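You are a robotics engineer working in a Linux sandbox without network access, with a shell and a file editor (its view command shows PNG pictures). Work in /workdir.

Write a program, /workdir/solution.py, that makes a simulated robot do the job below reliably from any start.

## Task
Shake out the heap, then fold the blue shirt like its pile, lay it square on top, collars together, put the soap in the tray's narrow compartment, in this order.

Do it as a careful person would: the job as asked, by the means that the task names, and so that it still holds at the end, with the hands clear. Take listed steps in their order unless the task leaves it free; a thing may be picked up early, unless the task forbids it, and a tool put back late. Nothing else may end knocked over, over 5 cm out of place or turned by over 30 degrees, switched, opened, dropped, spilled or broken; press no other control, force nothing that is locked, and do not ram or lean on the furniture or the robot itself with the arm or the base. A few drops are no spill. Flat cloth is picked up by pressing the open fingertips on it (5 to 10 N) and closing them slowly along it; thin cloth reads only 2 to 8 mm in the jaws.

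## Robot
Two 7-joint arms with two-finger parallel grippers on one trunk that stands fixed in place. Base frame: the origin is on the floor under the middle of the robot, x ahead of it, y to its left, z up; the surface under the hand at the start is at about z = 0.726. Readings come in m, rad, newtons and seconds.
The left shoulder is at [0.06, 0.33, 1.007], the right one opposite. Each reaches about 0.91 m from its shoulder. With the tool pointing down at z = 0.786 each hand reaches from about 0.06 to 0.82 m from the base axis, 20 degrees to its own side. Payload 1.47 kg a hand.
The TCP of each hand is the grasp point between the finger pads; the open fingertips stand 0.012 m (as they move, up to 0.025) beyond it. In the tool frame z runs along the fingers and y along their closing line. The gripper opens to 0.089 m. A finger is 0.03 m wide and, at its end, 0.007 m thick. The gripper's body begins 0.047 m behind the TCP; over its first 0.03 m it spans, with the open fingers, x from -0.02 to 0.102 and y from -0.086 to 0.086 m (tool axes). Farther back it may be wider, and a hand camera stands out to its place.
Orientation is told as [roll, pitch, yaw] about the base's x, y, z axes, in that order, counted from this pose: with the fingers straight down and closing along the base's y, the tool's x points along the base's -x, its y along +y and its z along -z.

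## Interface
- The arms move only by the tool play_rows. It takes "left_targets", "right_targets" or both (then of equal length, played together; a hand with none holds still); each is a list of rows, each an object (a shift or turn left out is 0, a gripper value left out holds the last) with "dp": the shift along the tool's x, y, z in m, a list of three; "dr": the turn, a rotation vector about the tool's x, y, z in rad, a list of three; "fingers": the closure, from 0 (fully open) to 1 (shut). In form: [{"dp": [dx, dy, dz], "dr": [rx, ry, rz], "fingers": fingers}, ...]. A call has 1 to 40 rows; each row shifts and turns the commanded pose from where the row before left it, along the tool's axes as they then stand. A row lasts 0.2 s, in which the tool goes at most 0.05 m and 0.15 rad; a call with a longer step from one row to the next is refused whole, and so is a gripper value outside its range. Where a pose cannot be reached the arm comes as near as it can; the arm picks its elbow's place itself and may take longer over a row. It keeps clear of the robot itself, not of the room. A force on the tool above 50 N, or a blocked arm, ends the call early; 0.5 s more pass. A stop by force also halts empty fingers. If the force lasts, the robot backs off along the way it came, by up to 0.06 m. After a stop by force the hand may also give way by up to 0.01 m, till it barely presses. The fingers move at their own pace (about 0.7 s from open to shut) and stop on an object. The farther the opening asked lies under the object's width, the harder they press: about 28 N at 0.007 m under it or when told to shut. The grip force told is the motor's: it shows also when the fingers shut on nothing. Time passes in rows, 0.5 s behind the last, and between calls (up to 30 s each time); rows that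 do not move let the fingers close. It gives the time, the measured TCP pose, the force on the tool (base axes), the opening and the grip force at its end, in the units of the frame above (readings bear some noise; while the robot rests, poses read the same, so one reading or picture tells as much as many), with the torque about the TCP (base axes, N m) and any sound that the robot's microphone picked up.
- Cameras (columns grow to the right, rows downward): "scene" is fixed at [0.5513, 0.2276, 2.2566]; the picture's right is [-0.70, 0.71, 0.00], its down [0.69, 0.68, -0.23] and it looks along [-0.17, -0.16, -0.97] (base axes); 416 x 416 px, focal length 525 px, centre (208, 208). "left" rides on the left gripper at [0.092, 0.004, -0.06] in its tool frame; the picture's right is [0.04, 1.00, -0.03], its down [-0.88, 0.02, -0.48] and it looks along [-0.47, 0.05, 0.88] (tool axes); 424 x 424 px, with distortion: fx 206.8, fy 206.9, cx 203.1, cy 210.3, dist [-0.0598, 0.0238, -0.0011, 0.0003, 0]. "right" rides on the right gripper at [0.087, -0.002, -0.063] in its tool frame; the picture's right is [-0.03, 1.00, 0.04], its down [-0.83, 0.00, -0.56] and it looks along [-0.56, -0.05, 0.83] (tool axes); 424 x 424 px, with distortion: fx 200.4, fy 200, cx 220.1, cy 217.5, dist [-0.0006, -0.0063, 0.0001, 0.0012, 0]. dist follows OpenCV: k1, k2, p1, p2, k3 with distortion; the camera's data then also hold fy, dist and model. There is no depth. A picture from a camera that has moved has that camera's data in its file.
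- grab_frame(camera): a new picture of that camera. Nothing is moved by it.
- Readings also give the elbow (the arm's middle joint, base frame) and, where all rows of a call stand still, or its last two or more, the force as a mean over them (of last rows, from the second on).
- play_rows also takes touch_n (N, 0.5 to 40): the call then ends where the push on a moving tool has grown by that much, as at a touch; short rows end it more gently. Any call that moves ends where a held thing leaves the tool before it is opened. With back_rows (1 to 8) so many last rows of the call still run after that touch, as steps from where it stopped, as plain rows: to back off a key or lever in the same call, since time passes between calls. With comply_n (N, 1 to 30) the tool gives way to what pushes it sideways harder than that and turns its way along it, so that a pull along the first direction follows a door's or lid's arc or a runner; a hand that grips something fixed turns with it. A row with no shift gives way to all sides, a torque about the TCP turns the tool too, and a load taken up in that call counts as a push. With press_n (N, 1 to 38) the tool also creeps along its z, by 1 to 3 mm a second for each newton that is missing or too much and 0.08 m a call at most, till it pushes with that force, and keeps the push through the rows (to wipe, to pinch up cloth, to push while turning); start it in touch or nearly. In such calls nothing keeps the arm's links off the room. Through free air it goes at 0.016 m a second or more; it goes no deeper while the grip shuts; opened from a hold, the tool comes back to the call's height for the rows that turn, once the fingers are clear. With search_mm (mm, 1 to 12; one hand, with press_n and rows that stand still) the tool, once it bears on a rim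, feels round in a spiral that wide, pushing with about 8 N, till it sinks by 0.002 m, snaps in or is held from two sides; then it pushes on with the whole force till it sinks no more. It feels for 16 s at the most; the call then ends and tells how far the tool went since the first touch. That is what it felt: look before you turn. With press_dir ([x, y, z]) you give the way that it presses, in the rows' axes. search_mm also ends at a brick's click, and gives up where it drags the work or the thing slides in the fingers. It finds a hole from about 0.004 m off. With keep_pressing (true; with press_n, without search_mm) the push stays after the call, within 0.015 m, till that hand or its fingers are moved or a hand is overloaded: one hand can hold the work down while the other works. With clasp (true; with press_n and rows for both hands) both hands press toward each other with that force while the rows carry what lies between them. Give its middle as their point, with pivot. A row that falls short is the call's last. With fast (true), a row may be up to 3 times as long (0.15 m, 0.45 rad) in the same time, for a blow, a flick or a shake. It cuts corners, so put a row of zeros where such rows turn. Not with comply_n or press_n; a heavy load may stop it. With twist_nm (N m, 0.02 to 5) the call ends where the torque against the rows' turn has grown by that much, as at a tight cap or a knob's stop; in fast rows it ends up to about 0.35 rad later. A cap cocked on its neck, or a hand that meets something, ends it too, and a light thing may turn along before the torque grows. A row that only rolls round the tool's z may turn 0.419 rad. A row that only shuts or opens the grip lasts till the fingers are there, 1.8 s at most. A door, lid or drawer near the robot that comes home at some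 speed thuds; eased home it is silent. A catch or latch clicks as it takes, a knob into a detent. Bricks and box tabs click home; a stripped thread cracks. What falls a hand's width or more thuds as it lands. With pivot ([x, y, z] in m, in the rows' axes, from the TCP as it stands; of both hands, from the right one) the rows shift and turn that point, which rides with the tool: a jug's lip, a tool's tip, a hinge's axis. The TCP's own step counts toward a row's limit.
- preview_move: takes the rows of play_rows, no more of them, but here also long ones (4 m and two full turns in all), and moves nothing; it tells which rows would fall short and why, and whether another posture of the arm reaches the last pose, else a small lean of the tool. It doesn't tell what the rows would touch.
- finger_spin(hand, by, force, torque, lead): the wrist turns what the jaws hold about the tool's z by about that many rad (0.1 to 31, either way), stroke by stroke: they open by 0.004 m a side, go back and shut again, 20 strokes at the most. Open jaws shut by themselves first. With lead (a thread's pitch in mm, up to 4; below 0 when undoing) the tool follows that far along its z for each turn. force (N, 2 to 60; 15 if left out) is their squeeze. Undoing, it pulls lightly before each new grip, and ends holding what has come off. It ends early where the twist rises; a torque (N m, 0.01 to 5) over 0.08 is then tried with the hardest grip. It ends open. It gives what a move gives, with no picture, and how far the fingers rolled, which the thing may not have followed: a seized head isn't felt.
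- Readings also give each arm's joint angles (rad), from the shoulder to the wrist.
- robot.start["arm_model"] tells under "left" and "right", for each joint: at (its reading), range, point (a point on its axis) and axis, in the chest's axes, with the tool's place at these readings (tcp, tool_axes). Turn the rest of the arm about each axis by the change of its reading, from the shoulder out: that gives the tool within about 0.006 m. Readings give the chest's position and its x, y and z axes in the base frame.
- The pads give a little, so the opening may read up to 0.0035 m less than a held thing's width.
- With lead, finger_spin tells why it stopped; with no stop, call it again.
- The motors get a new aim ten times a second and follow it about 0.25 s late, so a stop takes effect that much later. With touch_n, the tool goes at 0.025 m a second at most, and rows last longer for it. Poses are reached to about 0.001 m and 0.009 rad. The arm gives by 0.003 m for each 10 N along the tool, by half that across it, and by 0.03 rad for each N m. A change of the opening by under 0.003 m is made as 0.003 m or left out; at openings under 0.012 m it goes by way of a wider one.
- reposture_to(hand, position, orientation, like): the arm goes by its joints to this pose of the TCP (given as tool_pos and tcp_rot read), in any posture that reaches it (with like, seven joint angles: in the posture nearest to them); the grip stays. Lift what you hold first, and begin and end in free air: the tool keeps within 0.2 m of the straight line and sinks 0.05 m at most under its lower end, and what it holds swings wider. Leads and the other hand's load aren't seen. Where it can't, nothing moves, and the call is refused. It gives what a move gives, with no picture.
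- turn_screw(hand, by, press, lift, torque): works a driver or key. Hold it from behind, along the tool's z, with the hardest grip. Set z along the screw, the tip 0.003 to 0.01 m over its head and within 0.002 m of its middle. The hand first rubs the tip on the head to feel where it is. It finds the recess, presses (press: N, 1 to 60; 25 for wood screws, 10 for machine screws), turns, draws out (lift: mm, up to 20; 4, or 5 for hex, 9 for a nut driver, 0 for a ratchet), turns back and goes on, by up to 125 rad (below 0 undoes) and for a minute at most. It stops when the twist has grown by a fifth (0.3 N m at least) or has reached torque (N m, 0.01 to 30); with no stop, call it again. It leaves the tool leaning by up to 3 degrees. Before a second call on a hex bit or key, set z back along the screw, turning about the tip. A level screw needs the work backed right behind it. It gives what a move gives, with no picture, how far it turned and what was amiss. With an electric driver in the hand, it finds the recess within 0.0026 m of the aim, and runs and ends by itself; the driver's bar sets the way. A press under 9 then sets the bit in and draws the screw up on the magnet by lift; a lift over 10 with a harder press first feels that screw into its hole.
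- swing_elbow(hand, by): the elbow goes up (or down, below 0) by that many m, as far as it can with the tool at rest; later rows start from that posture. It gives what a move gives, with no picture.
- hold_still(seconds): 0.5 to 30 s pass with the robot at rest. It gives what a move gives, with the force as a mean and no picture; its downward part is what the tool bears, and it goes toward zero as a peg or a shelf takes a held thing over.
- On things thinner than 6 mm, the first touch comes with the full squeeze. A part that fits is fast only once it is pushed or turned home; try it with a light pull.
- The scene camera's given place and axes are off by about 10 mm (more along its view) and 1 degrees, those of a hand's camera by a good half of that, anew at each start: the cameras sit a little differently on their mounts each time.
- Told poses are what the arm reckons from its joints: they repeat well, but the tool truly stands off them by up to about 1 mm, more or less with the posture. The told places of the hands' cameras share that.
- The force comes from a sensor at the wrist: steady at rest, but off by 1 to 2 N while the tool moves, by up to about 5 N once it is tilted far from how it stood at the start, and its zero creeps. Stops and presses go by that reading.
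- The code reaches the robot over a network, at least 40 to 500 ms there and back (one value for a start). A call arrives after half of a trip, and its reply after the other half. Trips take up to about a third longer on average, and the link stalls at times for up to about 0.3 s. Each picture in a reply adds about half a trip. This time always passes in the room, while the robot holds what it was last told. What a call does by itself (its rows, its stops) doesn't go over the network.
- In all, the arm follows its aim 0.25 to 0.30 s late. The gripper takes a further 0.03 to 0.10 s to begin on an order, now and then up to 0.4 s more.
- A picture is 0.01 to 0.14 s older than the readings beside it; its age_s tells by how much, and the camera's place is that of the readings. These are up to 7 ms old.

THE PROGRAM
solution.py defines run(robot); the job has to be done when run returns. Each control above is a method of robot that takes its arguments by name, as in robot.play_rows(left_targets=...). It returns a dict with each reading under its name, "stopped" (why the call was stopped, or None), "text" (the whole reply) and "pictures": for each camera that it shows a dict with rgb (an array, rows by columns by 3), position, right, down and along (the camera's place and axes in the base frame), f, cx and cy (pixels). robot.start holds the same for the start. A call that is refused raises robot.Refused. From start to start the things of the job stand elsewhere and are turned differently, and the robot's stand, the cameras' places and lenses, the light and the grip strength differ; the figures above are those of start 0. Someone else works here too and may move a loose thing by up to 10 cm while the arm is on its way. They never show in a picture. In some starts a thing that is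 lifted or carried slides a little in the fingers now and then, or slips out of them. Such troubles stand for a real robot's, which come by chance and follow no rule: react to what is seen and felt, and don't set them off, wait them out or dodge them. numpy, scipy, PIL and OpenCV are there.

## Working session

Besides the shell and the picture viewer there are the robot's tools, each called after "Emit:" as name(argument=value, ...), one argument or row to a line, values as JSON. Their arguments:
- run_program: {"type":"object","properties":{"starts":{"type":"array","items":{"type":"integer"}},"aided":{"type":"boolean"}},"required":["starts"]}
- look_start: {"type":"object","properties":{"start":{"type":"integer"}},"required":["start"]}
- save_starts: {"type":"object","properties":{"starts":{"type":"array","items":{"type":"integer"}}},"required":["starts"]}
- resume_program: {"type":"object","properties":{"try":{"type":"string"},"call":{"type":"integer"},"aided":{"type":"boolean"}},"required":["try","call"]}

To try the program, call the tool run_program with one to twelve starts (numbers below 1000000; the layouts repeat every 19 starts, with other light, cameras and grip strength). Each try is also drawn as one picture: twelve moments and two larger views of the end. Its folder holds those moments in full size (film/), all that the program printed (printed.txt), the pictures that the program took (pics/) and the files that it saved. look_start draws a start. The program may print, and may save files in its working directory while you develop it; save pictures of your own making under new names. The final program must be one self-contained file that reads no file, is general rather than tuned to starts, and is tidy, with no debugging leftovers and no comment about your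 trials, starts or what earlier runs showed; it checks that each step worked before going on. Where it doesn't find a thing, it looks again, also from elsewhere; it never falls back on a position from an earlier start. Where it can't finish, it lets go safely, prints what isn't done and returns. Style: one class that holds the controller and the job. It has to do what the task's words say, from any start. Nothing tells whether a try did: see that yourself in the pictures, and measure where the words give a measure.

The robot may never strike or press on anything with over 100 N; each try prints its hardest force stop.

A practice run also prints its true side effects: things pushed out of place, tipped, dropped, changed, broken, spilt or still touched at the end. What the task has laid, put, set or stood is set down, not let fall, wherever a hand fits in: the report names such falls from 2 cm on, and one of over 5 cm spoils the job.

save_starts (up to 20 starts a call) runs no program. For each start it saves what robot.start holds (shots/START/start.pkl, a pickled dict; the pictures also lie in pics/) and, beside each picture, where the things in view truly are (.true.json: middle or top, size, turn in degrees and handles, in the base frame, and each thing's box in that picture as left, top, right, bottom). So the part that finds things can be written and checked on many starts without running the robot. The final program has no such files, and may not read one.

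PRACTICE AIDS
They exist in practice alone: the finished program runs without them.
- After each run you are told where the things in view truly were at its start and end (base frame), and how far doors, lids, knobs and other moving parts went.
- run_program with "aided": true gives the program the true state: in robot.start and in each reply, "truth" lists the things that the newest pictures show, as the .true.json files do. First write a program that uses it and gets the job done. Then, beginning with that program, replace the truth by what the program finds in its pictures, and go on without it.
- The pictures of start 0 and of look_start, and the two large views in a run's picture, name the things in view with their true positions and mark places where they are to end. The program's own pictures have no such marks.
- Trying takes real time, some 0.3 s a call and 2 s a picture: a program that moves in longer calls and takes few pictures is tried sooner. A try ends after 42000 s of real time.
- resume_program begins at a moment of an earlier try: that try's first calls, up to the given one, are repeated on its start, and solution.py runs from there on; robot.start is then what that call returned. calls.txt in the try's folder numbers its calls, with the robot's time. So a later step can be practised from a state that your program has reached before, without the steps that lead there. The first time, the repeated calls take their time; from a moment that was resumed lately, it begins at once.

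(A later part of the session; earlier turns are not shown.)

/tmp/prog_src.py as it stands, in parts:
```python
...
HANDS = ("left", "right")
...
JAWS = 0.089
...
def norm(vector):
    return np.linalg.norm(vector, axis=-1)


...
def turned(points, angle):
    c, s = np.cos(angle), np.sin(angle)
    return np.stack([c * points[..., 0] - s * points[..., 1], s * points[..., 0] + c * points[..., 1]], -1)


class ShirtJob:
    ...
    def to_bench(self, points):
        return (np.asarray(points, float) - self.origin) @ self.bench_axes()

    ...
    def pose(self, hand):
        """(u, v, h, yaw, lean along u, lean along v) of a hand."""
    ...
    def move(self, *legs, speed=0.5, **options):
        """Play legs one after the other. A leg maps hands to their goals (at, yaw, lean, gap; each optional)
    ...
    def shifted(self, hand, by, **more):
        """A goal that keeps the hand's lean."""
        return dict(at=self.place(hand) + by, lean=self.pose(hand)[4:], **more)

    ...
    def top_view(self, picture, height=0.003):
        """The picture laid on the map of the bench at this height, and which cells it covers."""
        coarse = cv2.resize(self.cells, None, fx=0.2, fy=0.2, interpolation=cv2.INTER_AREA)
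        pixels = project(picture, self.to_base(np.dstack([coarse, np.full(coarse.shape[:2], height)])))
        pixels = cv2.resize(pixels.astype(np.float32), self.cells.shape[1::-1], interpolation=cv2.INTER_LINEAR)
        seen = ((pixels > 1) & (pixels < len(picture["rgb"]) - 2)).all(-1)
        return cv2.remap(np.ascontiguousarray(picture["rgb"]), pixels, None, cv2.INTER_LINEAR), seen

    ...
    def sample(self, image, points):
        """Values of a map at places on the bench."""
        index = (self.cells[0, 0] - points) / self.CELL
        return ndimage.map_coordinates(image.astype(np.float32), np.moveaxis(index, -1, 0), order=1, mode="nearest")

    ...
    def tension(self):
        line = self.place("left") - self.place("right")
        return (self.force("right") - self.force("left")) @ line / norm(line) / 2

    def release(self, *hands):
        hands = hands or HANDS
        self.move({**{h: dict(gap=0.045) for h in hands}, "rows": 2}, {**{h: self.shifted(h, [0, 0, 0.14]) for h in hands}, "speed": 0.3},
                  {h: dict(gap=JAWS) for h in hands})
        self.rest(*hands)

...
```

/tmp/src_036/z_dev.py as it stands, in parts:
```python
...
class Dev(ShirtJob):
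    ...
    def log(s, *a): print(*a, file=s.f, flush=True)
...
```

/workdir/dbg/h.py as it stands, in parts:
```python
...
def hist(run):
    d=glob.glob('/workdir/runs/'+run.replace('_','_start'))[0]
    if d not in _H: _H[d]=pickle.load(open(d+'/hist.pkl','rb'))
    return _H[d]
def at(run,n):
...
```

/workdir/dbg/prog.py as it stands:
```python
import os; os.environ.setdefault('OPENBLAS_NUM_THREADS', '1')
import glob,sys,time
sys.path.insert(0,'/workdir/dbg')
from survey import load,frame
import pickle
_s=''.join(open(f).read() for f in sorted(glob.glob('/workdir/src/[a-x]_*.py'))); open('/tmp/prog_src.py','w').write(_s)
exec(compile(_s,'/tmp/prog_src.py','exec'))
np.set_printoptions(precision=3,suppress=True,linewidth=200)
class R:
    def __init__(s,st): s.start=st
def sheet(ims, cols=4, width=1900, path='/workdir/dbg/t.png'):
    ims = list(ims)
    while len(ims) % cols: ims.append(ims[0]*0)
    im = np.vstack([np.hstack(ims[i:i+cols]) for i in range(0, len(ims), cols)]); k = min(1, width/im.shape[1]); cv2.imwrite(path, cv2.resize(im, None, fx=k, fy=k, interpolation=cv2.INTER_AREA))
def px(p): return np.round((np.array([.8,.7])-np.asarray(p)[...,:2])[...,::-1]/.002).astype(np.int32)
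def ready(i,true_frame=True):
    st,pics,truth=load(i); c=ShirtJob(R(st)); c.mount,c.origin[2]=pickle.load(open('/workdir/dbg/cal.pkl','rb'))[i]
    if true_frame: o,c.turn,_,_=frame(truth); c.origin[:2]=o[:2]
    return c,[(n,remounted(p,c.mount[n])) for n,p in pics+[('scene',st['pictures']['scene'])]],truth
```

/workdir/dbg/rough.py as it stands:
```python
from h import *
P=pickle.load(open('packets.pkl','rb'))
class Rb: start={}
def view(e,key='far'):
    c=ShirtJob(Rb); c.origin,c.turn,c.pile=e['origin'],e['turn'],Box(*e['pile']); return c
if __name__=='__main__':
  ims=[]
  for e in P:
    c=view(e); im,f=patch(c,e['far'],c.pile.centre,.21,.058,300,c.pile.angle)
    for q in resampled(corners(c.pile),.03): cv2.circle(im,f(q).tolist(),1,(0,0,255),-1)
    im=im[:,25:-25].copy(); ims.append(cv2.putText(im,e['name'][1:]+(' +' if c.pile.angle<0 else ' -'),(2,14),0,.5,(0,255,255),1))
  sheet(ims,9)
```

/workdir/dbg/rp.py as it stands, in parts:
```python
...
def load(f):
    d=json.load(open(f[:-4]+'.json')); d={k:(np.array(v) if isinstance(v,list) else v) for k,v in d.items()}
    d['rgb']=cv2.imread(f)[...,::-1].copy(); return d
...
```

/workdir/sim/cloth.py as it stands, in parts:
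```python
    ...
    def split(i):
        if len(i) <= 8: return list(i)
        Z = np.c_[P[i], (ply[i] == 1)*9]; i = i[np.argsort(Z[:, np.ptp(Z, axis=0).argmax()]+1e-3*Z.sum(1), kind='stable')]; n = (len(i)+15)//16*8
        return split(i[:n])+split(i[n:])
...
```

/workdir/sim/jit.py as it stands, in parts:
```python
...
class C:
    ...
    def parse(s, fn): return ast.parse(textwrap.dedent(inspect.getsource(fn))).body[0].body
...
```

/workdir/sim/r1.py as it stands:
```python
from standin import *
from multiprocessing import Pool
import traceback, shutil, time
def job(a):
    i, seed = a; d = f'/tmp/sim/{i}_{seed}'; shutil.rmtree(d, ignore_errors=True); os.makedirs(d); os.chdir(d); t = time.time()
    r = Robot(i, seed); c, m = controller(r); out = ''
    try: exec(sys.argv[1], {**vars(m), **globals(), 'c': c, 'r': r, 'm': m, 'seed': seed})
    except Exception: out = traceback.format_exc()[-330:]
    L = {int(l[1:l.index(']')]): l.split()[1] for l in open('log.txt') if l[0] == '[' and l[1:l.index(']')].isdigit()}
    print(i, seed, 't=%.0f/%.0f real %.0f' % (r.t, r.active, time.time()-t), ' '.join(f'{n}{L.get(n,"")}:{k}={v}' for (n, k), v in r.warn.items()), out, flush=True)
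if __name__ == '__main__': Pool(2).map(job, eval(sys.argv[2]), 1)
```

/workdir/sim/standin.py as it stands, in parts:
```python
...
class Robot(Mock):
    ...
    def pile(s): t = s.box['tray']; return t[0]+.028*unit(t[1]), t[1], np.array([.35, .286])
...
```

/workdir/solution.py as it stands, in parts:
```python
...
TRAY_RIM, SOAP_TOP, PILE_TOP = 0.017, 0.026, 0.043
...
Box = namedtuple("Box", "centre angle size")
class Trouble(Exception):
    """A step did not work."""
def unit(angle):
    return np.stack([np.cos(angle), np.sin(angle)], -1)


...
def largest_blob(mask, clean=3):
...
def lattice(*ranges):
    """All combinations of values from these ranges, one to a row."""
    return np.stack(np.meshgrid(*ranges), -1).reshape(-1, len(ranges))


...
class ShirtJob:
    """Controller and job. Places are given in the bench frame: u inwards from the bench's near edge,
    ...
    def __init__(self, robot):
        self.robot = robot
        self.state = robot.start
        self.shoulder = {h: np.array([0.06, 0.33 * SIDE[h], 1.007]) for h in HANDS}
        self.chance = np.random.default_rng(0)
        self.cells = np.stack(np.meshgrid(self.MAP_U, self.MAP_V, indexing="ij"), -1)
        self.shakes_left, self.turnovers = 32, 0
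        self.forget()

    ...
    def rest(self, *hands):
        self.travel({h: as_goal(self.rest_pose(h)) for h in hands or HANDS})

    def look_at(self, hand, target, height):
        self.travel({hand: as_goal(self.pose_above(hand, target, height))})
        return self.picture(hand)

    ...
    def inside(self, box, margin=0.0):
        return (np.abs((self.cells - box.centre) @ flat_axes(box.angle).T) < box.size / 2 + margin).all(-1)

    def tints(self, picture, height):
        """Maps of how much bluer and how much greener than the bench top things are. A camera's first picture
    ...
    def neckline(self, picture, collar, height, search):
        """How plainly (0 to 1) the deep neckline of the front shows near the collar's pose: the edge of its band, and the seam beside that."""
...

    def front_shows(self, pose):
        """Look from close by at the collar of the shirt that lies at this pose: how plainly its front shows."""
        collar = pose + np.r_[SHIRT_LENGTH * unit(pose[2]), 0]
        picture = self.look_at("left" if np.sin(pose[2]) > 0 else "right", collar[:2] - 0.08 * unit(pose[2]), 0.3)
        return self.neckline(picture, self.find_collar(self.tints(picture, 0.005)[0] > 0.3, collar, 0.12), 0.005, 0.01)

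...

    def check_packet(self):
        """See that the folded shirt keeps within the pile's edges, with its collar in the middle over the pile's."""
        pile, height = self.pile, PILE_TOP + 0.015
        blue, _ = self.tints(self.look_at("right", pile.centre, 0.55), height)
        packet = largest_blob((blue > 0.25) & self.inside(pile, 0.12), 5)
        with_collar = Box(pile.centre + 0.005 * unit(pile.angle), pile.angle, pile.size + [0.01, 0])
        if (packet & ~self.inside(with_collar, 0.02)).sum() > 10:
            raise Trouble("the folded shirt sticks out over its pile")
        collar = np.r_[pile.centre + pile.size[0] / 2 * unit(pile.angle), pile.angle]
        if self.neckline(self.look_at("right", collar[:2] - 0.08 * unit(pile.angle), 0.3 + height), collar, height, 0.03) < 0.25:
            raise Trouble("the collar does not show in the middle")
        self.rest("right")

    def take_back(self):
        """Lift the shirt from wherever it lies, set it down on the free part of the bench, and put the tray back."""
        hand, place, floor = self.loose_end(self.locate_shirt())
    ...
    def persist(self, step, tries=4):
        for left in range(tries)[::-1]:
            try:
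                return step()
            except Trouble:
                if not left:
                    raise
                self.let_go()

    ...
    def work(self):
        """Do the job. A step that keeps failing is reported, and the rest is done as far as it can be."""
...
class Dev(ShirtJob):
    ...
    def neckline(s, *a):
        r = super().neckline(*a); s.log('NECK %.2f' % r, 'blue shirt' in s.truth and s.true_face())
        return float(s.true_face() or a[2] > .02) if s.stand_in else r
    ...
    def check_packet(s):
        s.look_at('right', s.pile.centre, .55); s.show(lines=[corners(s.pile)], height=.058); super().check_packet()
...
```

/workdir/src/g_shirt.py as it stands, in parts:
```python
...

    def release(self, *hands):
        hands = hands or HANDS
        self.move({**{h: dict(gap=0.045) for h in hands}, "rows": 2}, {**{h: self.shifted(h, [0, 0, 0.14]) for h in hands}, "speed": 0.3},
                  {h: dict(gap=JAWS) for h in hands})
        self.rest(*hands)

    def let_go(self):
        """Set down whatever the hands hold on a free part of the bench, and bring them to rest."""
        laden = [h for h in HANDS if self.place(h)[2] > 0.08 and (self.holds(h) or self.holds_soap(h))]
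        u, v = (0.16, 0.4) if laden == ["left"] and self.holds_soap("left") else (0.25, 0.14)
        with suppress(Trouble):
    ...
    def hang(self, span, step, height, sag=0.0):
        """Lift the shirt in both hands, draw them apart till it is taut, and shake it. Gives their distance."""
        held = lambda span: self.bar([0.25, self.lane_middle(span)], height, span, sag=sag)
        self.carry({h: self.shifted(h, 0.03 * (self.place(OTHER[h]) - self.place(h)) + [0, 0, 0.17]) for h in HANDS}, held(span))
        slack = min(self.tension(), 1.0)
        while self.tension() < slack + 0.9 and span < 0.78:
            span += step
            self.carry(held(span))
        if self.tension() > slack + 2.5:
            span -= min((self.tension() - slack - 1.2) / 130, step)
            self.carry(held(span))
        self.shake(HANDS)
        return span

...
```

View /workdir/dbg/t.png

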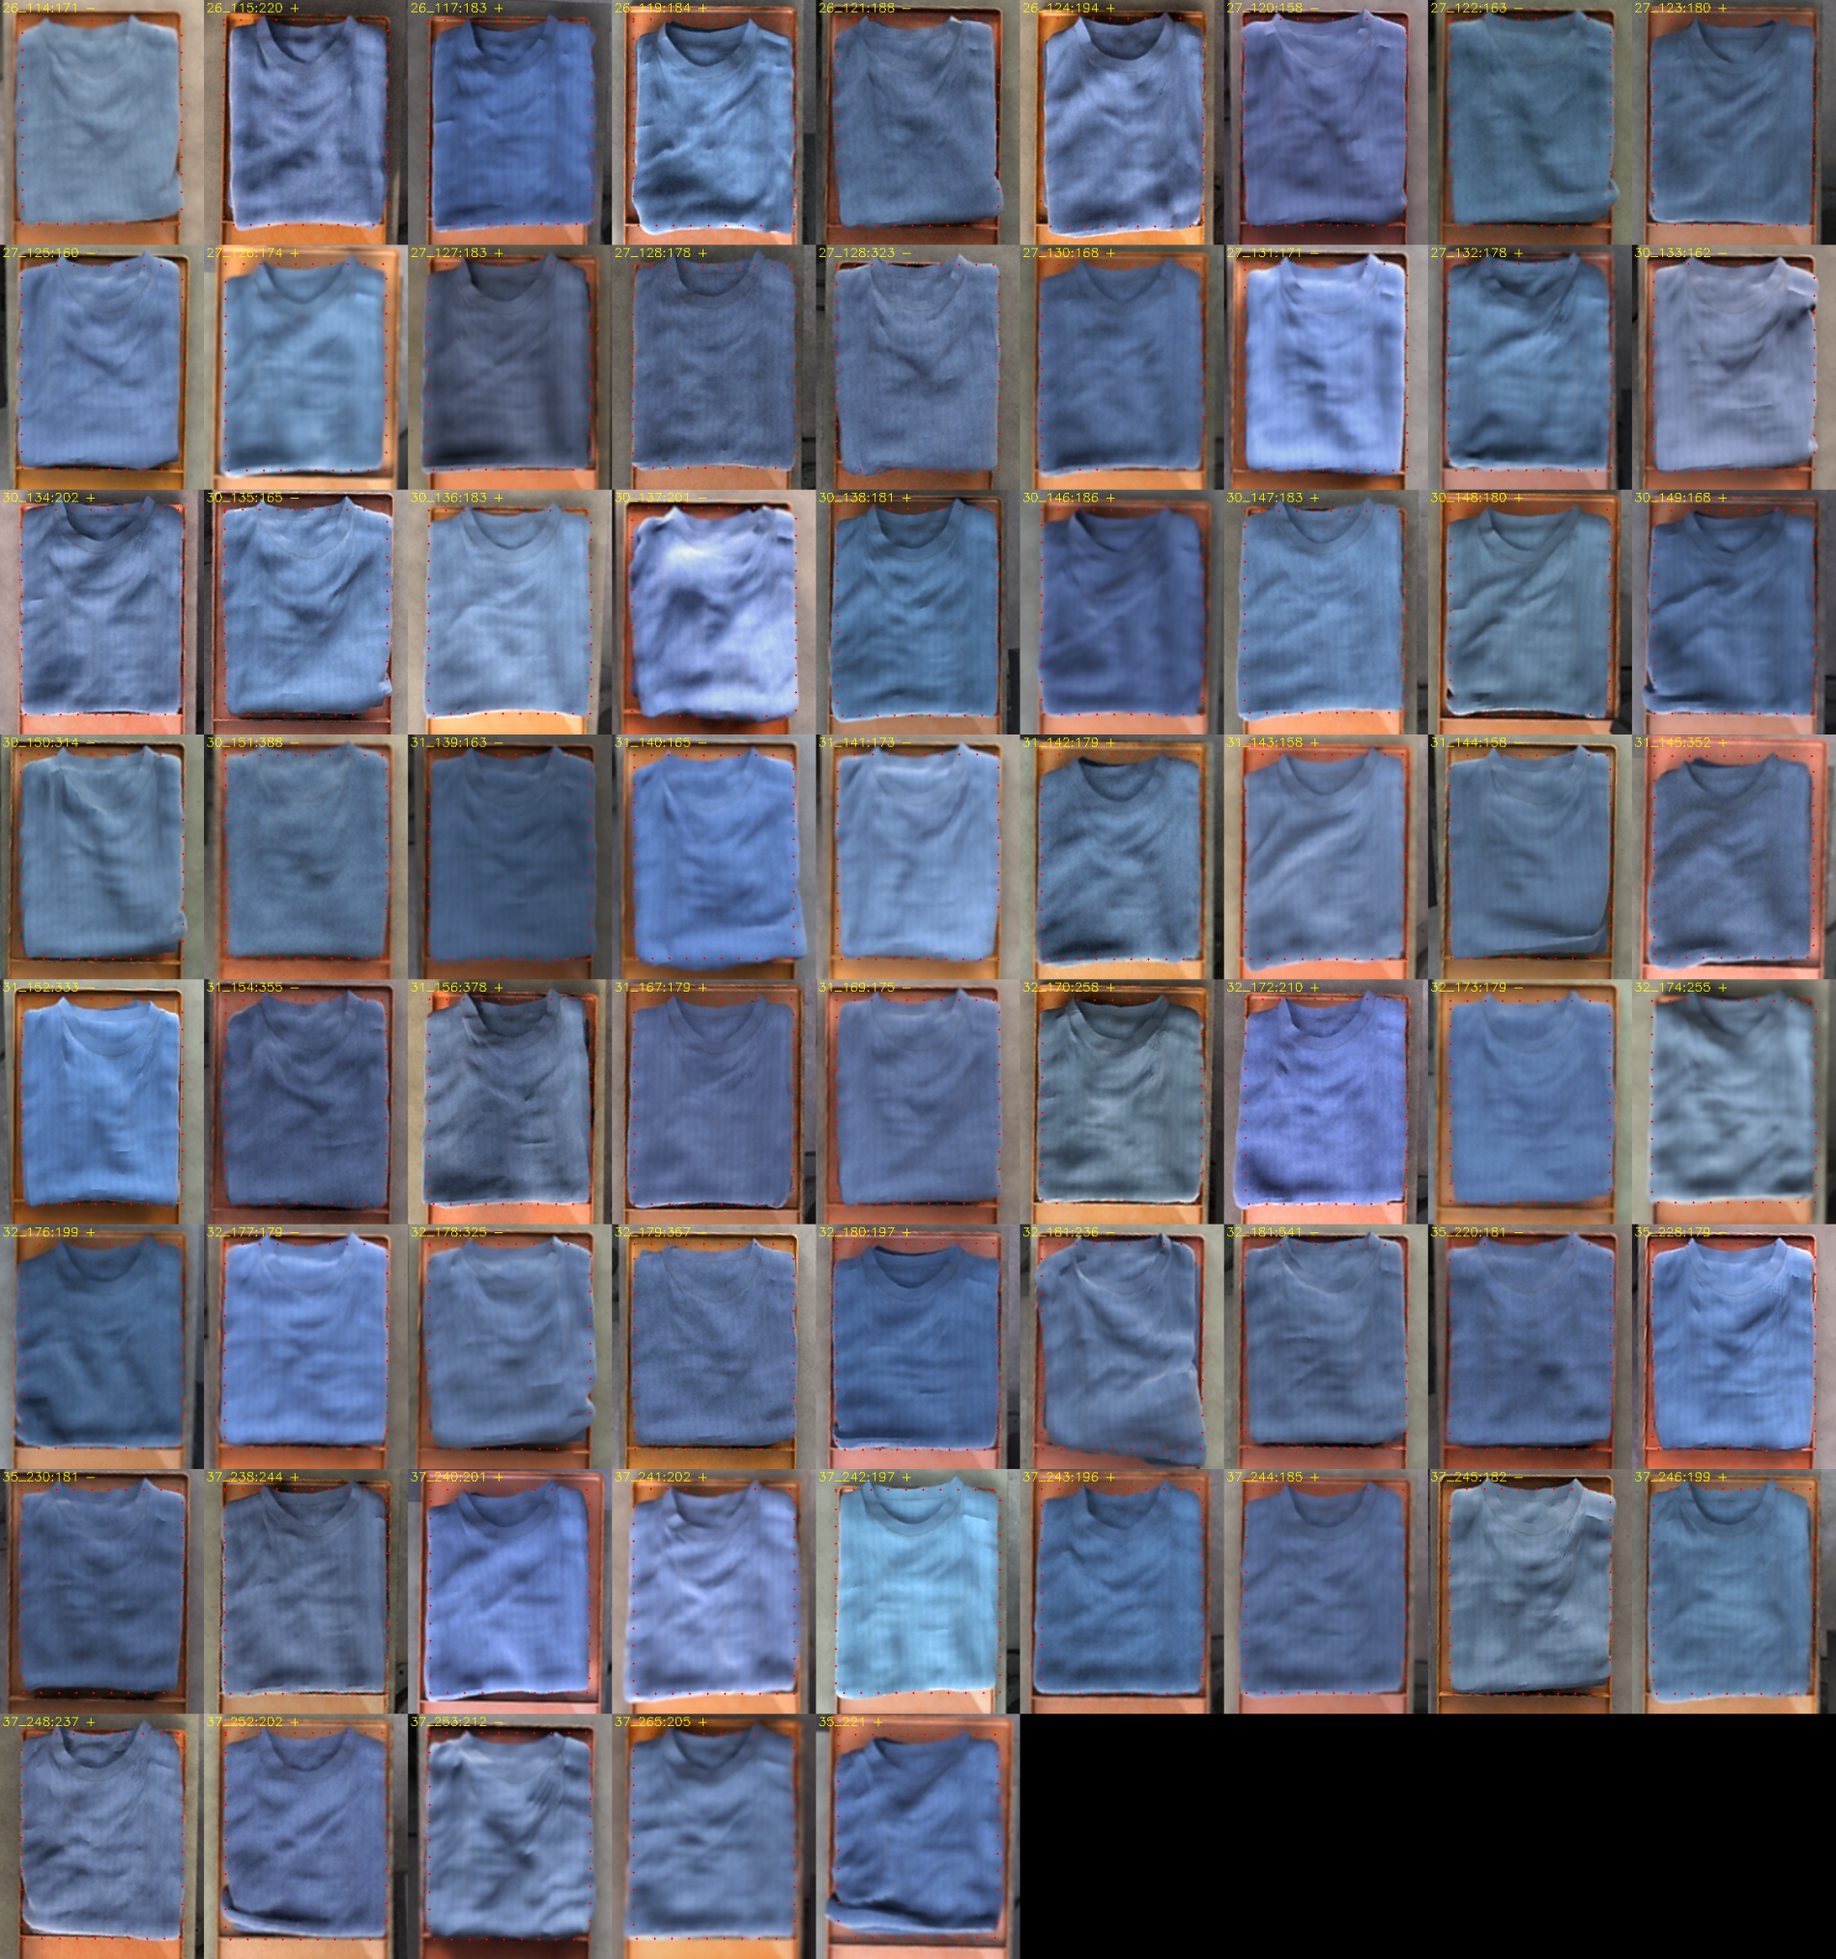

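```bash
cd /workdir/dbg; cat > rough2.py <<'E'
from rough import *
rows=[]
for e in P:
    c=view(e); pile=c.pile; r=[]
    for key in ('far',):
        shade=np.log(c.top_view(e[key],.058)[0].sum(-1)+10.)
        g=np.stack(np.meshgrid(np.arange(-.01,.1,.002)-pile.size[0]/2,np.arange(-.12,.1201,.002),indexing='ij'),-1)
        s=c.sample(shade,pile.centre+turned(g,pile.angle))
        for sig in (1.2,2):
            d=ndimage.gaussian_filter(s,(sig,4),order=(1,0)); d2=ndimage.gaussian_filter(s,(sig,4),order=(2,0))
            for lo in (16,18):
                r+=[np.abs(d[lo:40]).max(), d2[lo:40].max()]
    rows.append((e['name']+(' +' if pile.angle<0 else ' -'),*r))
A=np.array([r[1:] for r in rows]); print(np.median(A,0).round(3))
for k in range(A.shape[1]): print(k,' '.join(f"{rows[i][0][4:7]}{rows[i][0][-1]}={A[i,k]*1000:.0f}" for i in np.argsort(-A[:,k])[:14]))
E
python3 rough2.py
```

```text
[0.074 0.025 0.071 0.022 0.066 0.018 0.061 0.015]
0 132+=284 221+=257 252+=232 149+=225 148+=185 180+=160 144-=157 142+=153 245-=118 172+=113 127+=113 179-=112 122-=112 174+=111
1 132+=140 252+=125 221+=118 149+=112 148+=86 144-=76 180+=72 142+=66 138+=63 127+=61 145+=54 174+=52 172+=50 178-=47
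2 221+=257 252+=232 149+=212 132+=189 148+=185 144-=157 142+=153 138+=110 245-=109 119+=109 127+=103 140-=99 172+=94 152-=91
3 132+=140 252+=125 221+=118 149+=112 148+=86 144-=76 138+=63 142+=57 127+=53 172+=50 180+=49 178-=47 119+=45 117+=44
4 221+=212 132+=206 252+=186 149+=162 148+=129 142+=123 180+=115 174+=111 245-=96 172+=96 144-=94 119+=92 127+=90 253-=89
5 132+=89 221+=83 149+=75 252+=73 142+=50 148+=49 138+=40 127+=40 180+=39 144-=37 145+=37 174+=36 172+=35 119+=32
6 221+=212 252+=186 149+=138 132+=133 148+=129 142+=123 144-=94 119+=92 127+=89 245-=88 174+=84 172+=81 138+=81 150-=79
7 132+=89 221+=83 149+=75 252+=73 148+=49 138+=40 142+=39 144-=37 180+=36 127+=36 172+=35 174+=32 119+=32 170+=28
```

```bash
cd /workdir; ./ed <<'E'
put('''    def check_packet(self):
        """See that the folded shirt keeps within the pile's edges, with its cross fold flat and its collar in the middle over the pile's."""
        pile, height = self.pile, PILE_TOP + 0.015
        picture = self.look_at("right", pile.centre, 0.55)
        packet = largest_blob((self.tints(picture, height)[0] > 0.25) & self.inside(pile, 0.12), 5)
        with_collar = Box(pile.centre + 0.005 * unit(pile.angle), pile.angle, pile.size + [0.01, 0])
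        if (packet & ~self.inside(with_collar, 0.02)).sum() > 10:
            raise Trouble("the folded shirt sticks out over its pile")
        if self.groove(picture, height) > 0.07:
            raise Trouble("the folded shirt's edge is rolled over")
        collar = np.r_[pile.centre + pile.size[0] / 2 * unit(pile.angle), pile.angle]
        if self.neckline(self.look_at("right", collar[:2] - 0.08 * unit(pile.angle), 0.3 + height), collar, height, 0.03) < 0.25:
            raise Trouble("the collar does not show in the middle")
        self.rest("right")
''')
put('''    def groove(self, picture, height):
        """How sharp the darkest line is that runs along the cross fold of the shirt on the pile, a little way in from it."""
        inwards, across = np.arange(-0.01, 0.1, self.CELL), np.arange(-0.12, 0.121, self.CELL)
        strip = self.pile.centre + turned(lattice(inwards - self.pile.size[0] / 2, across), self.pile.angle)
        shade = self.sample(np.log(self.top_view(picture, height)[0].sum(-1) + 10.0), strip).reshape(len(across), -1)
        return ndimage.gaussian_filter(shade, (4, 1.2), order=(0, 2))[:, (inwards > 0.025) & (inwards < 0.069)].max()
''','front_shows')
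rep("        self.shakes_left, self.turnovers = 32, 0\n","        self.shakes_left = self.turnovers = 0\n")
rep("""        for left in range(tries)[::-1]:
            way = self.persist(""","""        for left in range(tries)[::-1]:
            self.shakes_left = 32
            way = self.persist(""")
E
cd dbg; python3 - <<'E'
from rough import *
import solution as S
for e in P:
    c=S.ShirtJob(Rb); c.origin,c.turn,c.pile=e['origin'],e['turn'],S.Box(*e['pile']); q=[e['far'],e['near']]
    c.look_at=lambda *a:q.pop(0); c.rest=lambda *a:None
    try: c.check_packet()
    except Exception as x: print(e['name'],'%.3f'%c.groove(e['far'],.058),repr(x))
E
grep -n "shakes_left" ../solution.py /tmp/fold.txt
```

```text
027_127:183 0.053 TypeError("'NoneType' object is not subscriptable")
027_128:178 0.031 TypeError("'NoneType' object is not subscriptable")
027_132:178 0.140 Trouble("the folded shirt's edge is rolled over")
030_148:180 0.086 Trouble("the folded shirt's edge is rolled over")
030_149:168 0.112 Trouble("the folded shirt's edge is rolled over")
031_144:158 0.076 Trouble("the folded shirt's edge is rolled over")
032_181:236 0.013 Trouble('the folded shirt sticks out over its pile')
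037_252:202 0.125 Trouble("the folded shirt's edge is rolled over")
035_221 0.118 Trouble("the folded shirt's edge is rolled over")
../solution.py:178:        self.shakes_left = self.turnovers = 0
../solution.py:1083:        while self.shakes_left:
../solution.py:1084:            self.shakes_left -= 1
../solution.py:1110:            if np.percentile(np.maximum(-off, off / 2), 90) < np.interp(self.shakes_left, [12, 24], [0.017, 0.012]):
../solution.py:1221:            self.shakes_left = 32
```

```bash
cd /workdir; for r in 241 244 253 265; do echo == $r; grep -B4 'LET GO the soap' runs/037_start$r/log.txt | cut -c1-210; done; echo; grep -H 'REFUSED\|OOR\|heard' runs/037_*/log.txt | sed 's/runs.037_start//; s/.log.txt//' | cut -c1-230; echo; for r in 246 265; do ./lg 037_$r 40 48 | cut -c1-160; done; python3 - <<'E'
import re,glob,numpy as np
for f in sorted(glob.glob('runs/037_*/log.txt')):
    m=max((np.linalg.norm([float(x) for x in F.split()]),l.split()[0],l.split()[1]) for l in open(f) for F in re.findall(r'F=\[(.*?)\]',l)); print(f[14:17],'%.0f'%m[0],*m[1:])
E
```

```text
== 241
[247] soap_to_tray/carry_soap 4s t=502.3  r:[0.174 0.096 0.04 ] w=71.7 F=[ 0.1 -0.1 -0.3]
[248] soap_to_tray/carry_soap 2s t=504.2  r:[0.174 0.096 0.01 ] w=71.7 F=[ 0.4 -0.  -0.1]
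[249] soap_to_tray/carry_soap 2s t=506.0  r:[0.174 0.095 0.01 ] w=45.8 F=[-1.5 -0.3  3.8]
[250] soap_to_tray/carry_soap 2s t=507.9  row 6 (right hand): the held thing left the tool; the commanded pose is now the r:[0.143 0.003 0.047] w=0.0 F=[-0.  -0.3 -0.7]
LET GO the soap is not in the jaws
== 244
[216] store_soap/carry_soap 4s t=426.1  l:[0.403 0.484 0.035] w=71.6 F=[ 0.2 -0.1  0.3]
[217] store_soap/carry_soap 1s t=427.9  l:[0.403 0.484 0.005] w=71.6 F=[0.2 0.  0.2]
[218] store_soap/carry_soap 2s t=429.7  l:[0.403 0.484 0.005] w=48.0 F=[0.1 0.  0.4]
[219] store_soap/carry_soap 1s t=430.9  row 4 (left hand): the held thing left the tool; the commanded pose is now the  l:[0.403 0.484 0.083] w=8.8 F=[ 0.  -0.3 -0.1]
LET GO the soap is not in the jaws
== 253
[257] soap_to_tray/carry_soap 4s t=555.7  r:[ 0.192 -0.015  0.04 ] w=72.0 F=[-0.2 -0.3  0.5]
[258] soap_to_tray/carry_soap 2s t=557.7  r:[ 0.192 -0.015  0.01 ] w=72.0 F=[-0.2 -0.2  0. ]
[259] soap_to_tray/carry_soap 2s t=559.6  r:[ 0.192 -0.015  0.01 ] w=46.4 F=[0.  0.  1.5]
[260] soap_to_tray/carry_soap 2s t=561.4  row 6 (right hand): the held thing left the tool; the commanded pose is now the r:[ 0.161 -0.063  0.047] w=0.0 F=[-0.3 -0.1  0.2]
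LET GO the soap is not in the jaws
== 265
[249] travel/reposture 2s t=564.0  r:[0.278 0.21  0.155] w=88.7 F=[-0.2  0.3 -0.2]
[250] soap_to_tray/carry_soap 4s t=569.5  r:[0.277 0.21  0.04 ] w=71.6 F=[-0.4  0.5 -0.1]
[251] soap_to_tray/carry_soap 1s t=571.7  r:[0.278 0.21  0.009] w=71.6 F=[-0.2  0.4 -0.1]
[252] soap_to_tray/carry_soap 2s t=573.7  r:[0.278 0.21  0.009] w=0.0 F=[-0.2  0.4 -0.1]
LET GO the soap is not in the jaws

240:REFUSED ['travel', 'reposture'] it found no way there; nothing moved
240:REFUSED ['travel', 'reposture'] it found no way there; nothing moved
245:REFUSED ['travel', 'reposture'] it found no way there; nothing moved
245:REFUSED ['travel', 'reposture'] it found no way there; nothing moved
246:[174] fold_onto_pile/release 53s t=378.3  l:[ 0.064 -0.19   0.075] w=44.9 F=[-0.1  1.2 -0.4] r:[ 0.068 -0.44   0.119] w=44.9 F=[0.2 0.4 0.1] left hand OOR: row 3 (row 3: the arm would meet the other arm; short by 0.042 m and 0
248:[106] lay/release 74s t=186.5  l:[0.041 0.371 0.027] w=45.6 F=[0.5 0.1 0.3] r:[ 0.039 -0.122  0.026] w=44.4 F=[-0.1 -0.1 -0.2] left hand OOR: row 1 (row 1: the arm can't take that pose from this posture; short by 0.0 m and 0.0
253:REFUSED ['travel', 'reposture'] it found no way there; nothing moved
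253:REFUSED ['travel', 'reposture'] it found no way there; nothing moved
265:[180] fold_onto_pile/release 71s t=417.3  l:[ 0.063 -0.191  0.076] w=45.2 F=[-0.2  0.7 -0.1] r:[ 0.068 -0.445  0.118] w=45.2 F=[-0.3  0.6 -0.5] left hand OOR: row 3 (row 3: the arm would meet the other arm; short by 0.042 m an

[41] pic left locate_soap/look_at
 find_soap Box(centre=([.087, .478]), angle=(1.0313981633974485), size=([.072, .051]))
[43] pic left locate_soap/look_at
 find_soap Box(centre=([.088, .479]), angle=(1.0313981633974485), size=([.072, .05]))
[45] clear_bench/carry_soap 4s t=73.2 l:[.088 .479 .036] w=71.9 [.2 .2 .1]
[46] clear_bench/carry_soap 2s t=75.2 l:[.087 .479 .006] w=71.9 [-.2 .2 .3]
[47] clear_bench/carry_soap 2s t=77.0 l:[.087 .48 .007] w=42.9 [-.1 -. .3]
[48] clear_bench/carry_soap 6s t=82.7 l:[.381 .47 .031] w=42.5 [-.4 .3 -.9]
[40] pic left locate_soap/look_at
 find_soap Box(centre=([.092, .482]), angle=(1.0313981633974485), size=([.074, .053]))
[42] pic left locate_soap/look_at
 find_soap Box(centre=([.092, .482]), angle=(1.0283981633974486), size=([.073, .052]))
[44] clear_bench/carry_soap 4s t=83.4 l:[.092 .482 .036] w=71.6 [. -.3 .1]
[45] clear_bench/carry_soap 2s t=85.7 l:[.092 .482 .007] w=71.6 [-.3 -. .]
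[46] clear_bench/carry_soap 2s t=87.8 l:[.092 .482 .007] w=42.8 [-.2 -. .]
[47] clear_bench/carry_soap 8s t=93.6 l:[.381 .471 .032] w=42.0 [-.2 .2 -.1]
[48] clear_bench/carry_soap 3s t=95.8 row 1 (left hand): TOUCH l:[.38 .471 .012] w=42.0 [.1 .3 .3]
238 13 [74] hoist/pinch
240 7 [172] fold_onto_pile/pinch
241 9 [103] spread_shirt/pinch
242 9 [99] spread_shirt/pinch
243 10 [99] spread_shirt/pinch
244 10 [87] spread_shirt/pinch
245 8 [100] spread_shirt/pinch
246 9 [103] spread_shirt/pinch
248 22 [105] lay_towards/lay
252 9 [101] spread_shirt/pinch
253 8 [100] spread_shirt/pinch
265 8 [213] put_tray/turn_tray
```

```bash
cd /workdir; grep -A12 '^\[99\]' runs/037_start248/log.txt | cut -c1-420; grep -A6 '^\[172\]' runs/037_start246/log.txt | cut -c1-420; cd dbg; python3 - <<'E'
from h import *
for run,ns in (('037_248',range(98,109)),('037_246',range(171,178))):
    H=hist(run); c=at(run,ns[0])[0]; print({h:c.to_bench(c.shoulder[h]) for h in HANDS})
    for n in ns:
        r=H[n-1][2]
        if 'left_joint angles' in r:
            c=at(run,n)[0]; print(n,H[n-1][0],np.array(r['left_joint angles']),c.pose('left'),np.array(r['right_joint angles']),c.pose('right')[3:])
print([j['range'] for j in pickle.load(open('/workdir/shots/227/start.pkl','rb'))['arm_model']['left']['joints']])
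E
grep -H 'OOR' ../runs/03[0-5]_*/log.txt | sed 's/..runs.//; s/.log.txt//; s/ t=.*\] \(left\|right\) hand OOR/ \1/' | cut -c1-200
```

```text
[99] spread_shirt/pinch 17s t=169.5  l:[0.038 0.534 0.003] w=44.8 F=[ 0.3 -0.1  4.7] r:[0.356 0.23  0.003] w=45.2 F=[-0.4 -0.7  0.7]
[100] spread_shirt/pinch 21s t=170.3  l:[0.038 0.534 0.003] w=44.8 F=[-0.7 -0.3  6.5] r:[0.356 0.231 0.002] w=45.2 F=[-1.3 -0.9  4.4]
[101] spread_shirt/pinch 99s t=173.7  l:[0.038 0.533 0.03 ] w=4.0 F=[ 1.2 -1.5  0.2] r:[0.356 0.231 0.029] w=4.8 F=[-1.3  0.6 -0.4]
[102] spread_shirt/hang 60s t=176.1  l:[0.248 0.387 0.606] w=4.4 F=[ -0.4 -16.3   1.9] r:[ 0.247 -0.101  0.666] w=5.2 F=[ 1.1 17.1 -3.4]
[103] spread_shirt/hang 20s t=176.9  l:[0.251 0.372 0.606] w=4.4 F=[ -1.1 -16.1   1.1] r:[ 0.249 -0.115  0.672] w=5.2 F=[ 0.6 16.5 -3. ]
[104] hang/shake 55s t=178.8  l:[0.25  0.371 0.606] w=4.4 F=[ -1.1 -17.2   1.7] r:[ 0.248 -0.115  0.672] w=5.2 F=[ 0.  15.8 -2.3]
[105] lay_towards/lay 158s t=184.0  l:[0.038 0.379 0.025] w=4.8 F=[  0.1 -21.7   1.6] r:[ 0.037 -0.126  0.025] w=4.8 F=[ 1.2 22.   0.6]
[106] lay/release 74s t=186.5  l:[0.041 0.371 0.027] w=45.6 F=[0.5 0.1 0.3] r:[ 0.039 -0.122  0.026] w=44.4 F=[-0.1 -0.1 -0.2] left hand OOR: row 1 (row 1: the arm can't take that pose from this posture; short by 0.0 m and 0.052 rad)
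[107] travel/reposture 20s t=189.1  l:[0.091 0.17  0.559] w=45.6 F=[ 0.6  0.1 -0.1]
[108] travel/reposture 2s t=191.3  r:[ 0.166 -0.316  0.541] w=44.4 F=[-0.4  0.4  0.2]
[109] pic left spread_shirt/locate_shirt
FIT [ 0.327 -0.199  2.468] 0.010 0.74
[110] travel/reposture 3s t=194.6  l:[0.154 0.463 0.376] w=45.6 F=[-0.2 -0.2  0.5]
[172] stack_shirt/fold_onto_pile 128s t=370.0  l:[ 0.068 -0.194  0.572] w=5.9 F=[ 0.  -0.7 -0.6] r:[ 0.069 -0.439  0.572] w=4.8 F=[-0.2  2.6 -0.8]
[173] stack_shirt/fold_onto_pile 160s t=375.8  l:[ 0.065 -0.191  0.072] w=4.8 F=[ 0.3 -0.9 -0.2] r:[ 0.069 -0.44   0.072] w=4.8 F=[-0.3  1.5 -0.4]
[174] fold_onto_pile/release 53s t=378.3  l:[ 0.064 -0.19   0.075] w=44.9 F=[-0.1  1.2 -0.4] r:[ 0.068 -0.44   0.119] w=44.9 F=[0.2 0.4 0.1] left hand OOR: row 3 (row 3: the arm would meet the other arm; short by 0.042 m and 0.035 rad)
[175] travel/reposture 11s t=381.4  l:[0.091 0.17  0.559] w=44.9 F=[0.4 0.6 0. ]
[176] travel/reposture 3s t=385.5  r:[ 0.143 -0.291  0.553] w=44.9 F=[-0.3 -0.  -0.6]
[177] travel/reposture 2s t=387.3  r:[ 0.275 -0.194  0.163] w=44.9 F=[-0.4  0.7 -0.3]
[178] stack_shirt/pat_packet 7s t=388.7  r:[ 0.276 -0.194  0.085] w=40.0 F=[-0.8  0.4 -0.5]
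{'left': array([-0.205,  0.519,  0.269]), 'right': array([-0.21 , -0.141,  0.269])}
98 reposture_to [-0.063 -0.684 -0.007  2.798 -0.002  1.107 -0.002] [ 0.038  0.534  0.142  0.06  -0.076 -0.007] [ 0.585  0.759  0.007  1.143 -0.01   1.197  0.005] [0.583 0.039 0.021]
99 play_rows [-0.065 -0.223 -0.007  2.967 -0.003  0.48   0.005] [ 0.038  0.534  0.003  0.067 -0.084 -0.006] [ 0.574  0.956  0.017  1.189 -0.009  0.991  0.002] [0.582 0.001 0.007]
100 play_rows [-0.063 -0.22  -0.01   2.967  0.002  0.475 -0.002] [ 0.038  0.534  0.003  0.065 -0.081 -0.008] [ 0.574  0.96   0.019  1.187 -0.009  0.99   0.   ] [0.583 0.001 0.011]
101 play_rows [-0.063 -0.347 -0.007  2.955 -0.002  0.62   0.003] [ 0.038  0.533  0.03   0.065 -0.085 -0.008] [ 0.576  0.929  0.017  1.161 -0.01   1.056  0.005] [ 0.58  -0.004  0.003]
102 play_rows [ 0.038 -0.106  0.194  1.133  0.052  1.616  0.229] [ 0.248  0.387  0.606 -0.03   0.474 -0.152] [ 0.375 -0.215 -0.202  1.169 -0.079  1.491  0.119] [0.013 0.69  0.069]
103 play_rows [ 0.052 -0.096  0.22   1.133  0.035  1.597  0.29 ] [ 0.251  0.372  0.606 -0.002  0.484 -0.155] [ 0.363 -0.201 -0.216  1.134 -0.084  1.503  0.103] [0.    0.698 0.045]
104 play_rows [ 0.051 -0.105  0.223  1.143  0.03   1.59   0.298] [ 0.25   0.371  0.606  0.005  0.488 -0.15 ] [ 0.398 -0.211 -0.237  1.148 -0.103  1.492  0.115] [-0.004  0.703  0.042]
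105 play_rows [ 0.243 -0.267  0.318  2.927  0.199  0.463  0.387] [ 0.038  0.379  0.025  0.009  0.011 -0.014] [ 0.354 -0.33  -0.34   2.95  -0.199  0.59   0.22 ] [-0.022 -0.075 -0.003]
106 play_rows [ 0.265 -0.264  0.305  2.918  0.223  0.45   0.361] [ 0.041  0.371  0.027 -0.007  0.02  -0.033] [ 0.361 -0.339 -0.347  2.955 -0.18   0.578  0.211] [-0.028 -0.064  0.013]
107 reposture_to [ 0.785 -0.127  0.332  1.309 -0.475  1.674  1.012] [0.091 0.17  0.559 0.002 0.574 0.001] [ 0.361 -0.339 -0.347  2.955 -0.18   0.578  0.211] [-0.028 -0.064  0.013]
108 reposture_to [ 0.785 -0.124  0.333  1.304 -0.476  1.676  1.011] [0.091 0.17  0.56  0.001 0.574 0.002] [-0.419 -0.473 -0.005  1.716 -0.005  1.375  0.   ] [-0.431  0.476 -0.22 ]
{'left': array([-0.157,  0.526,  0.278]), 'right': array([-0.134, -0.133,  0.278])}
171 play_rows [ 0.976  0.33  -0.01   2.208  0.009  0.6    0.923] [ 0.129  0.142  0.028  0.001  0.    -0.003] [0.464 0.588 0.002 1.782 0.01  0.778 0.492] [ 0.002 -0.008  0.003]
172 play_rows [ 1.346  0.429  0.15   0.99  -0.805  0.871  0.103] [ 0.068 -0.194  0.572 -1.56   0.751 -0.798] [ 0.148 -0.641 -0.752  1.421 -0.169  1.763  0.923] [-1.551  0.503 -0.003]
173 play_rows [ 1.084  1.068  0.604  1.025 -0.972  1.07   0.222] [ 0.065 -0.191  0.072 -1.551  0.353 -0.166] [ 1.136  0.225 -2.244  2.681  0.829  0.62  -0.204] [-1.56   0.303  0.001]
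174 play_rows [ 1.084  1.061  0.607  1.026 -0.969  1.075  0.218] [ 0.064 -0.19   0.075 -1.553  0.351 -0.165] [ 1.726  0.295 -2.878  2.669  0.559  0.702  0.014] [-1.56   0.303  0.001]
175 reposture_to [ 0.956 -0.178  0.318  1.375 -0.489  1.707  1.114] [ 0.091  0.17   0.559 -0.     0.574 -0.004] [ 1.723  0.293 -2.875  2.667  0.559  0.703  0.014] [-1.56   0.303  0.001]
176 reposture_to [ 0.956 -0.176  0.318  1.375 -0.489  1.709  1.115] [ 0.091  0.17   0.559 -0.     0.574 -0.004] [-0.531 -0.506 -0.012  1.576 -0.009  1.782  0.009] [-0.519  0.252 -0.142]
177 reposture_to [ 0.956 -0.176  0.318  1.375 -0.489  1.709  1.115] [ 0.091  0.17   0.559  0.001  0.574 -0.004] [-0.222 -0.126  0.038  2.33   0.005  0.939 -0.157] [ 0.004 -0.002 -0.   ]
.030_start148:[175] fold_onto_pile/release 46s left: row 5 (row 5: the arm would meet the other arm; short by 0.004 m and 0.0 rad)
.032_start176:[174] fold_onto_pile/release 77s left: row 3 (row 3: the arm would meet the other arm; short by 0.02 m and 0.017 rad)Traceback (most recent call last):
  File "<stdin>", line 8, in <module>
KeyError: 'joints'
```

```bash
cd /workdir; ./ed <<'E'
rep("        if self.tension() > slack + 2.5:\n","        while self.tension() > slack + 2.5 and span > 0.36:\n")
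put('''    def release(self, *hands):
        """Open the jaws and lift the hands off the cloth, singly if they are in each other's way, and bring them to rest."""
        above = {h: self.shifted(h, [0, 0, 0.14]) for h in hands or HANDS}
        lift = lambda *hands: self.move({**{h: dict(gap=0.045) for h in hands}, "rows": 2}, {h: above[h] for h in hands},
                                        {h: dict(gap=JAWS) for h in hands}, speed=0.3)
        if not lift(*above):
            for h in above:
                lift(h)
        self.rest(*above)
''')
E
python3 - <<'E'
import re,glob,numpy as np
# tension after the last easing step in the recorded hangs
for f in sorted(glob.glob('runs/03[257]_*/log.txt')):
    L=[l for l in open(f)]; out=[]; seq=[]
    for l in L:
        if '/hang ' in l:
            F=[np.array(x.split(),float) for x in re.findall(r'F=\[(.*?)\]',l)]; seq.append((F[1][1]-F[0][1])/2)
        elif 'hang/shake' in l:
            if seq[-1]>min(seq[0],1)+2.5: out.append(np.round(seq,1).tolist())
            seq=[]
    if out: print(f,out)
E
cd sim; timeout 500 python3 r1.py "$(cat /tmp/fold.txt)" '[(4,1),(11,1)]' 2>&1 | tail -4 | cut -c1-300
```

```text
runs/032_start171/log.txt [[7.5, 4.2], [9.4, 6.4], [9.8, 6.6]]
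runs/032_start175/log.txt [[0.6, 0.4, 1.2, 6.9, 3.5]]
runs/035_start224/log.txt [[-0.7, -0.4, -0.6, 0.1, 3.4, 2.0]]
runs/037_start248/log.txt [[16.7, 16.3]]
4 1 t=266/21 real 15 28travel/reposture:arms=0.032 29fold_onto_pile/pinch:arms=0.032 30fold_onto_pile/pinch:arms=0.027 31fold_onto_pile/pinch:arms=0.027 32fold_onto_pile/pinch:arms=0.027 33fold_onto_pile/pinch:arms=0.027 34<module>/fold_onto_pile:arms=0.014 
the folded shirt sticks out over its pile
11 1 t=258/21 real 15 26travel/reposture:arms=-0.0 27fold_onto_pile/pinch:arms=-0.0 28fold_onto_pile/pinch:arms=-0.012 29fold_onto_pile/pinch:arms=-0.011 30fold_onto_pile/pinch:arms=-0.01 31<module>/fold_onto_pile:arms=-0.013 79put_basket/move_basket:lwhip=1.164 121put_basket/move_basket:lwhip=1.487
```

```bash
cd /workdir; cat > src/final.sh <<'E'
#!/bin/bash
cd /workdir/src; { cat [a-x]_*.py; printf '\n\ndef run(robot):\n    ShirtJob(robot).work()\n'; } > ../solution.py; python3 -m py_compile ../solution.py
E
chmod +x src/final.sh; src/final.sh; rm -rf /tmp/src_038; cp -r src /tmp/src_038; cp solution.py /tmp/final_038.py; wc solution.py; tail -22 solution.py; grep -n 'truth\|open(\|pickle\|imwrite\|print(' solution.py; python3 - <<'E'
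import ast,re
s=open('/workdir/solution.py').read(); t=ast.parse(s)
names=[n.name for n in ast.walk(t) if isinstance(n,(ast.FunctionDef,ast.ClassDef))]+re.findall(r'^([A-Z_]+)\b',s,re.M)
print('unused:',[n for n in names if len(re.findall(r'\b'+n+r'\b',s))<2])
E
```

```text
 1254  8404 71642 solution.py
                    raise
                self.let_go()
                self.persist(self.take_back)

    def work(self):
        """Do the job. A step that keeps failing is reported, and the rest is done as far as it can be."""
        steps = [("finding the things", lambda: self.persist(self.survey)), ("making room for the shirt", self.clear_bench),
                 ("shaking out, folding and stacking the shirt", self.stack_shirt), ("putting the tray back", self.tray_back),
                 ("putting the soap in the tray", self.store_soap), ("putting the basket back", self.basket_back)]
        for name, step in steps:
            try:
                step()
            except Trouble as trouble:
                print(f"Not done: {name} ({trouble}).")
                self.let_go()
                if not self.basket_home:
                    print("Not done: the shirt and the soap.")
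                    return


def run(robot):
    ShirtJob(robot).work()
1246:                print(f"Not done: {name} ({trouble}).")
1249:                    print("Not done: the shirt and the soap.")
unused: ['__init__']
```

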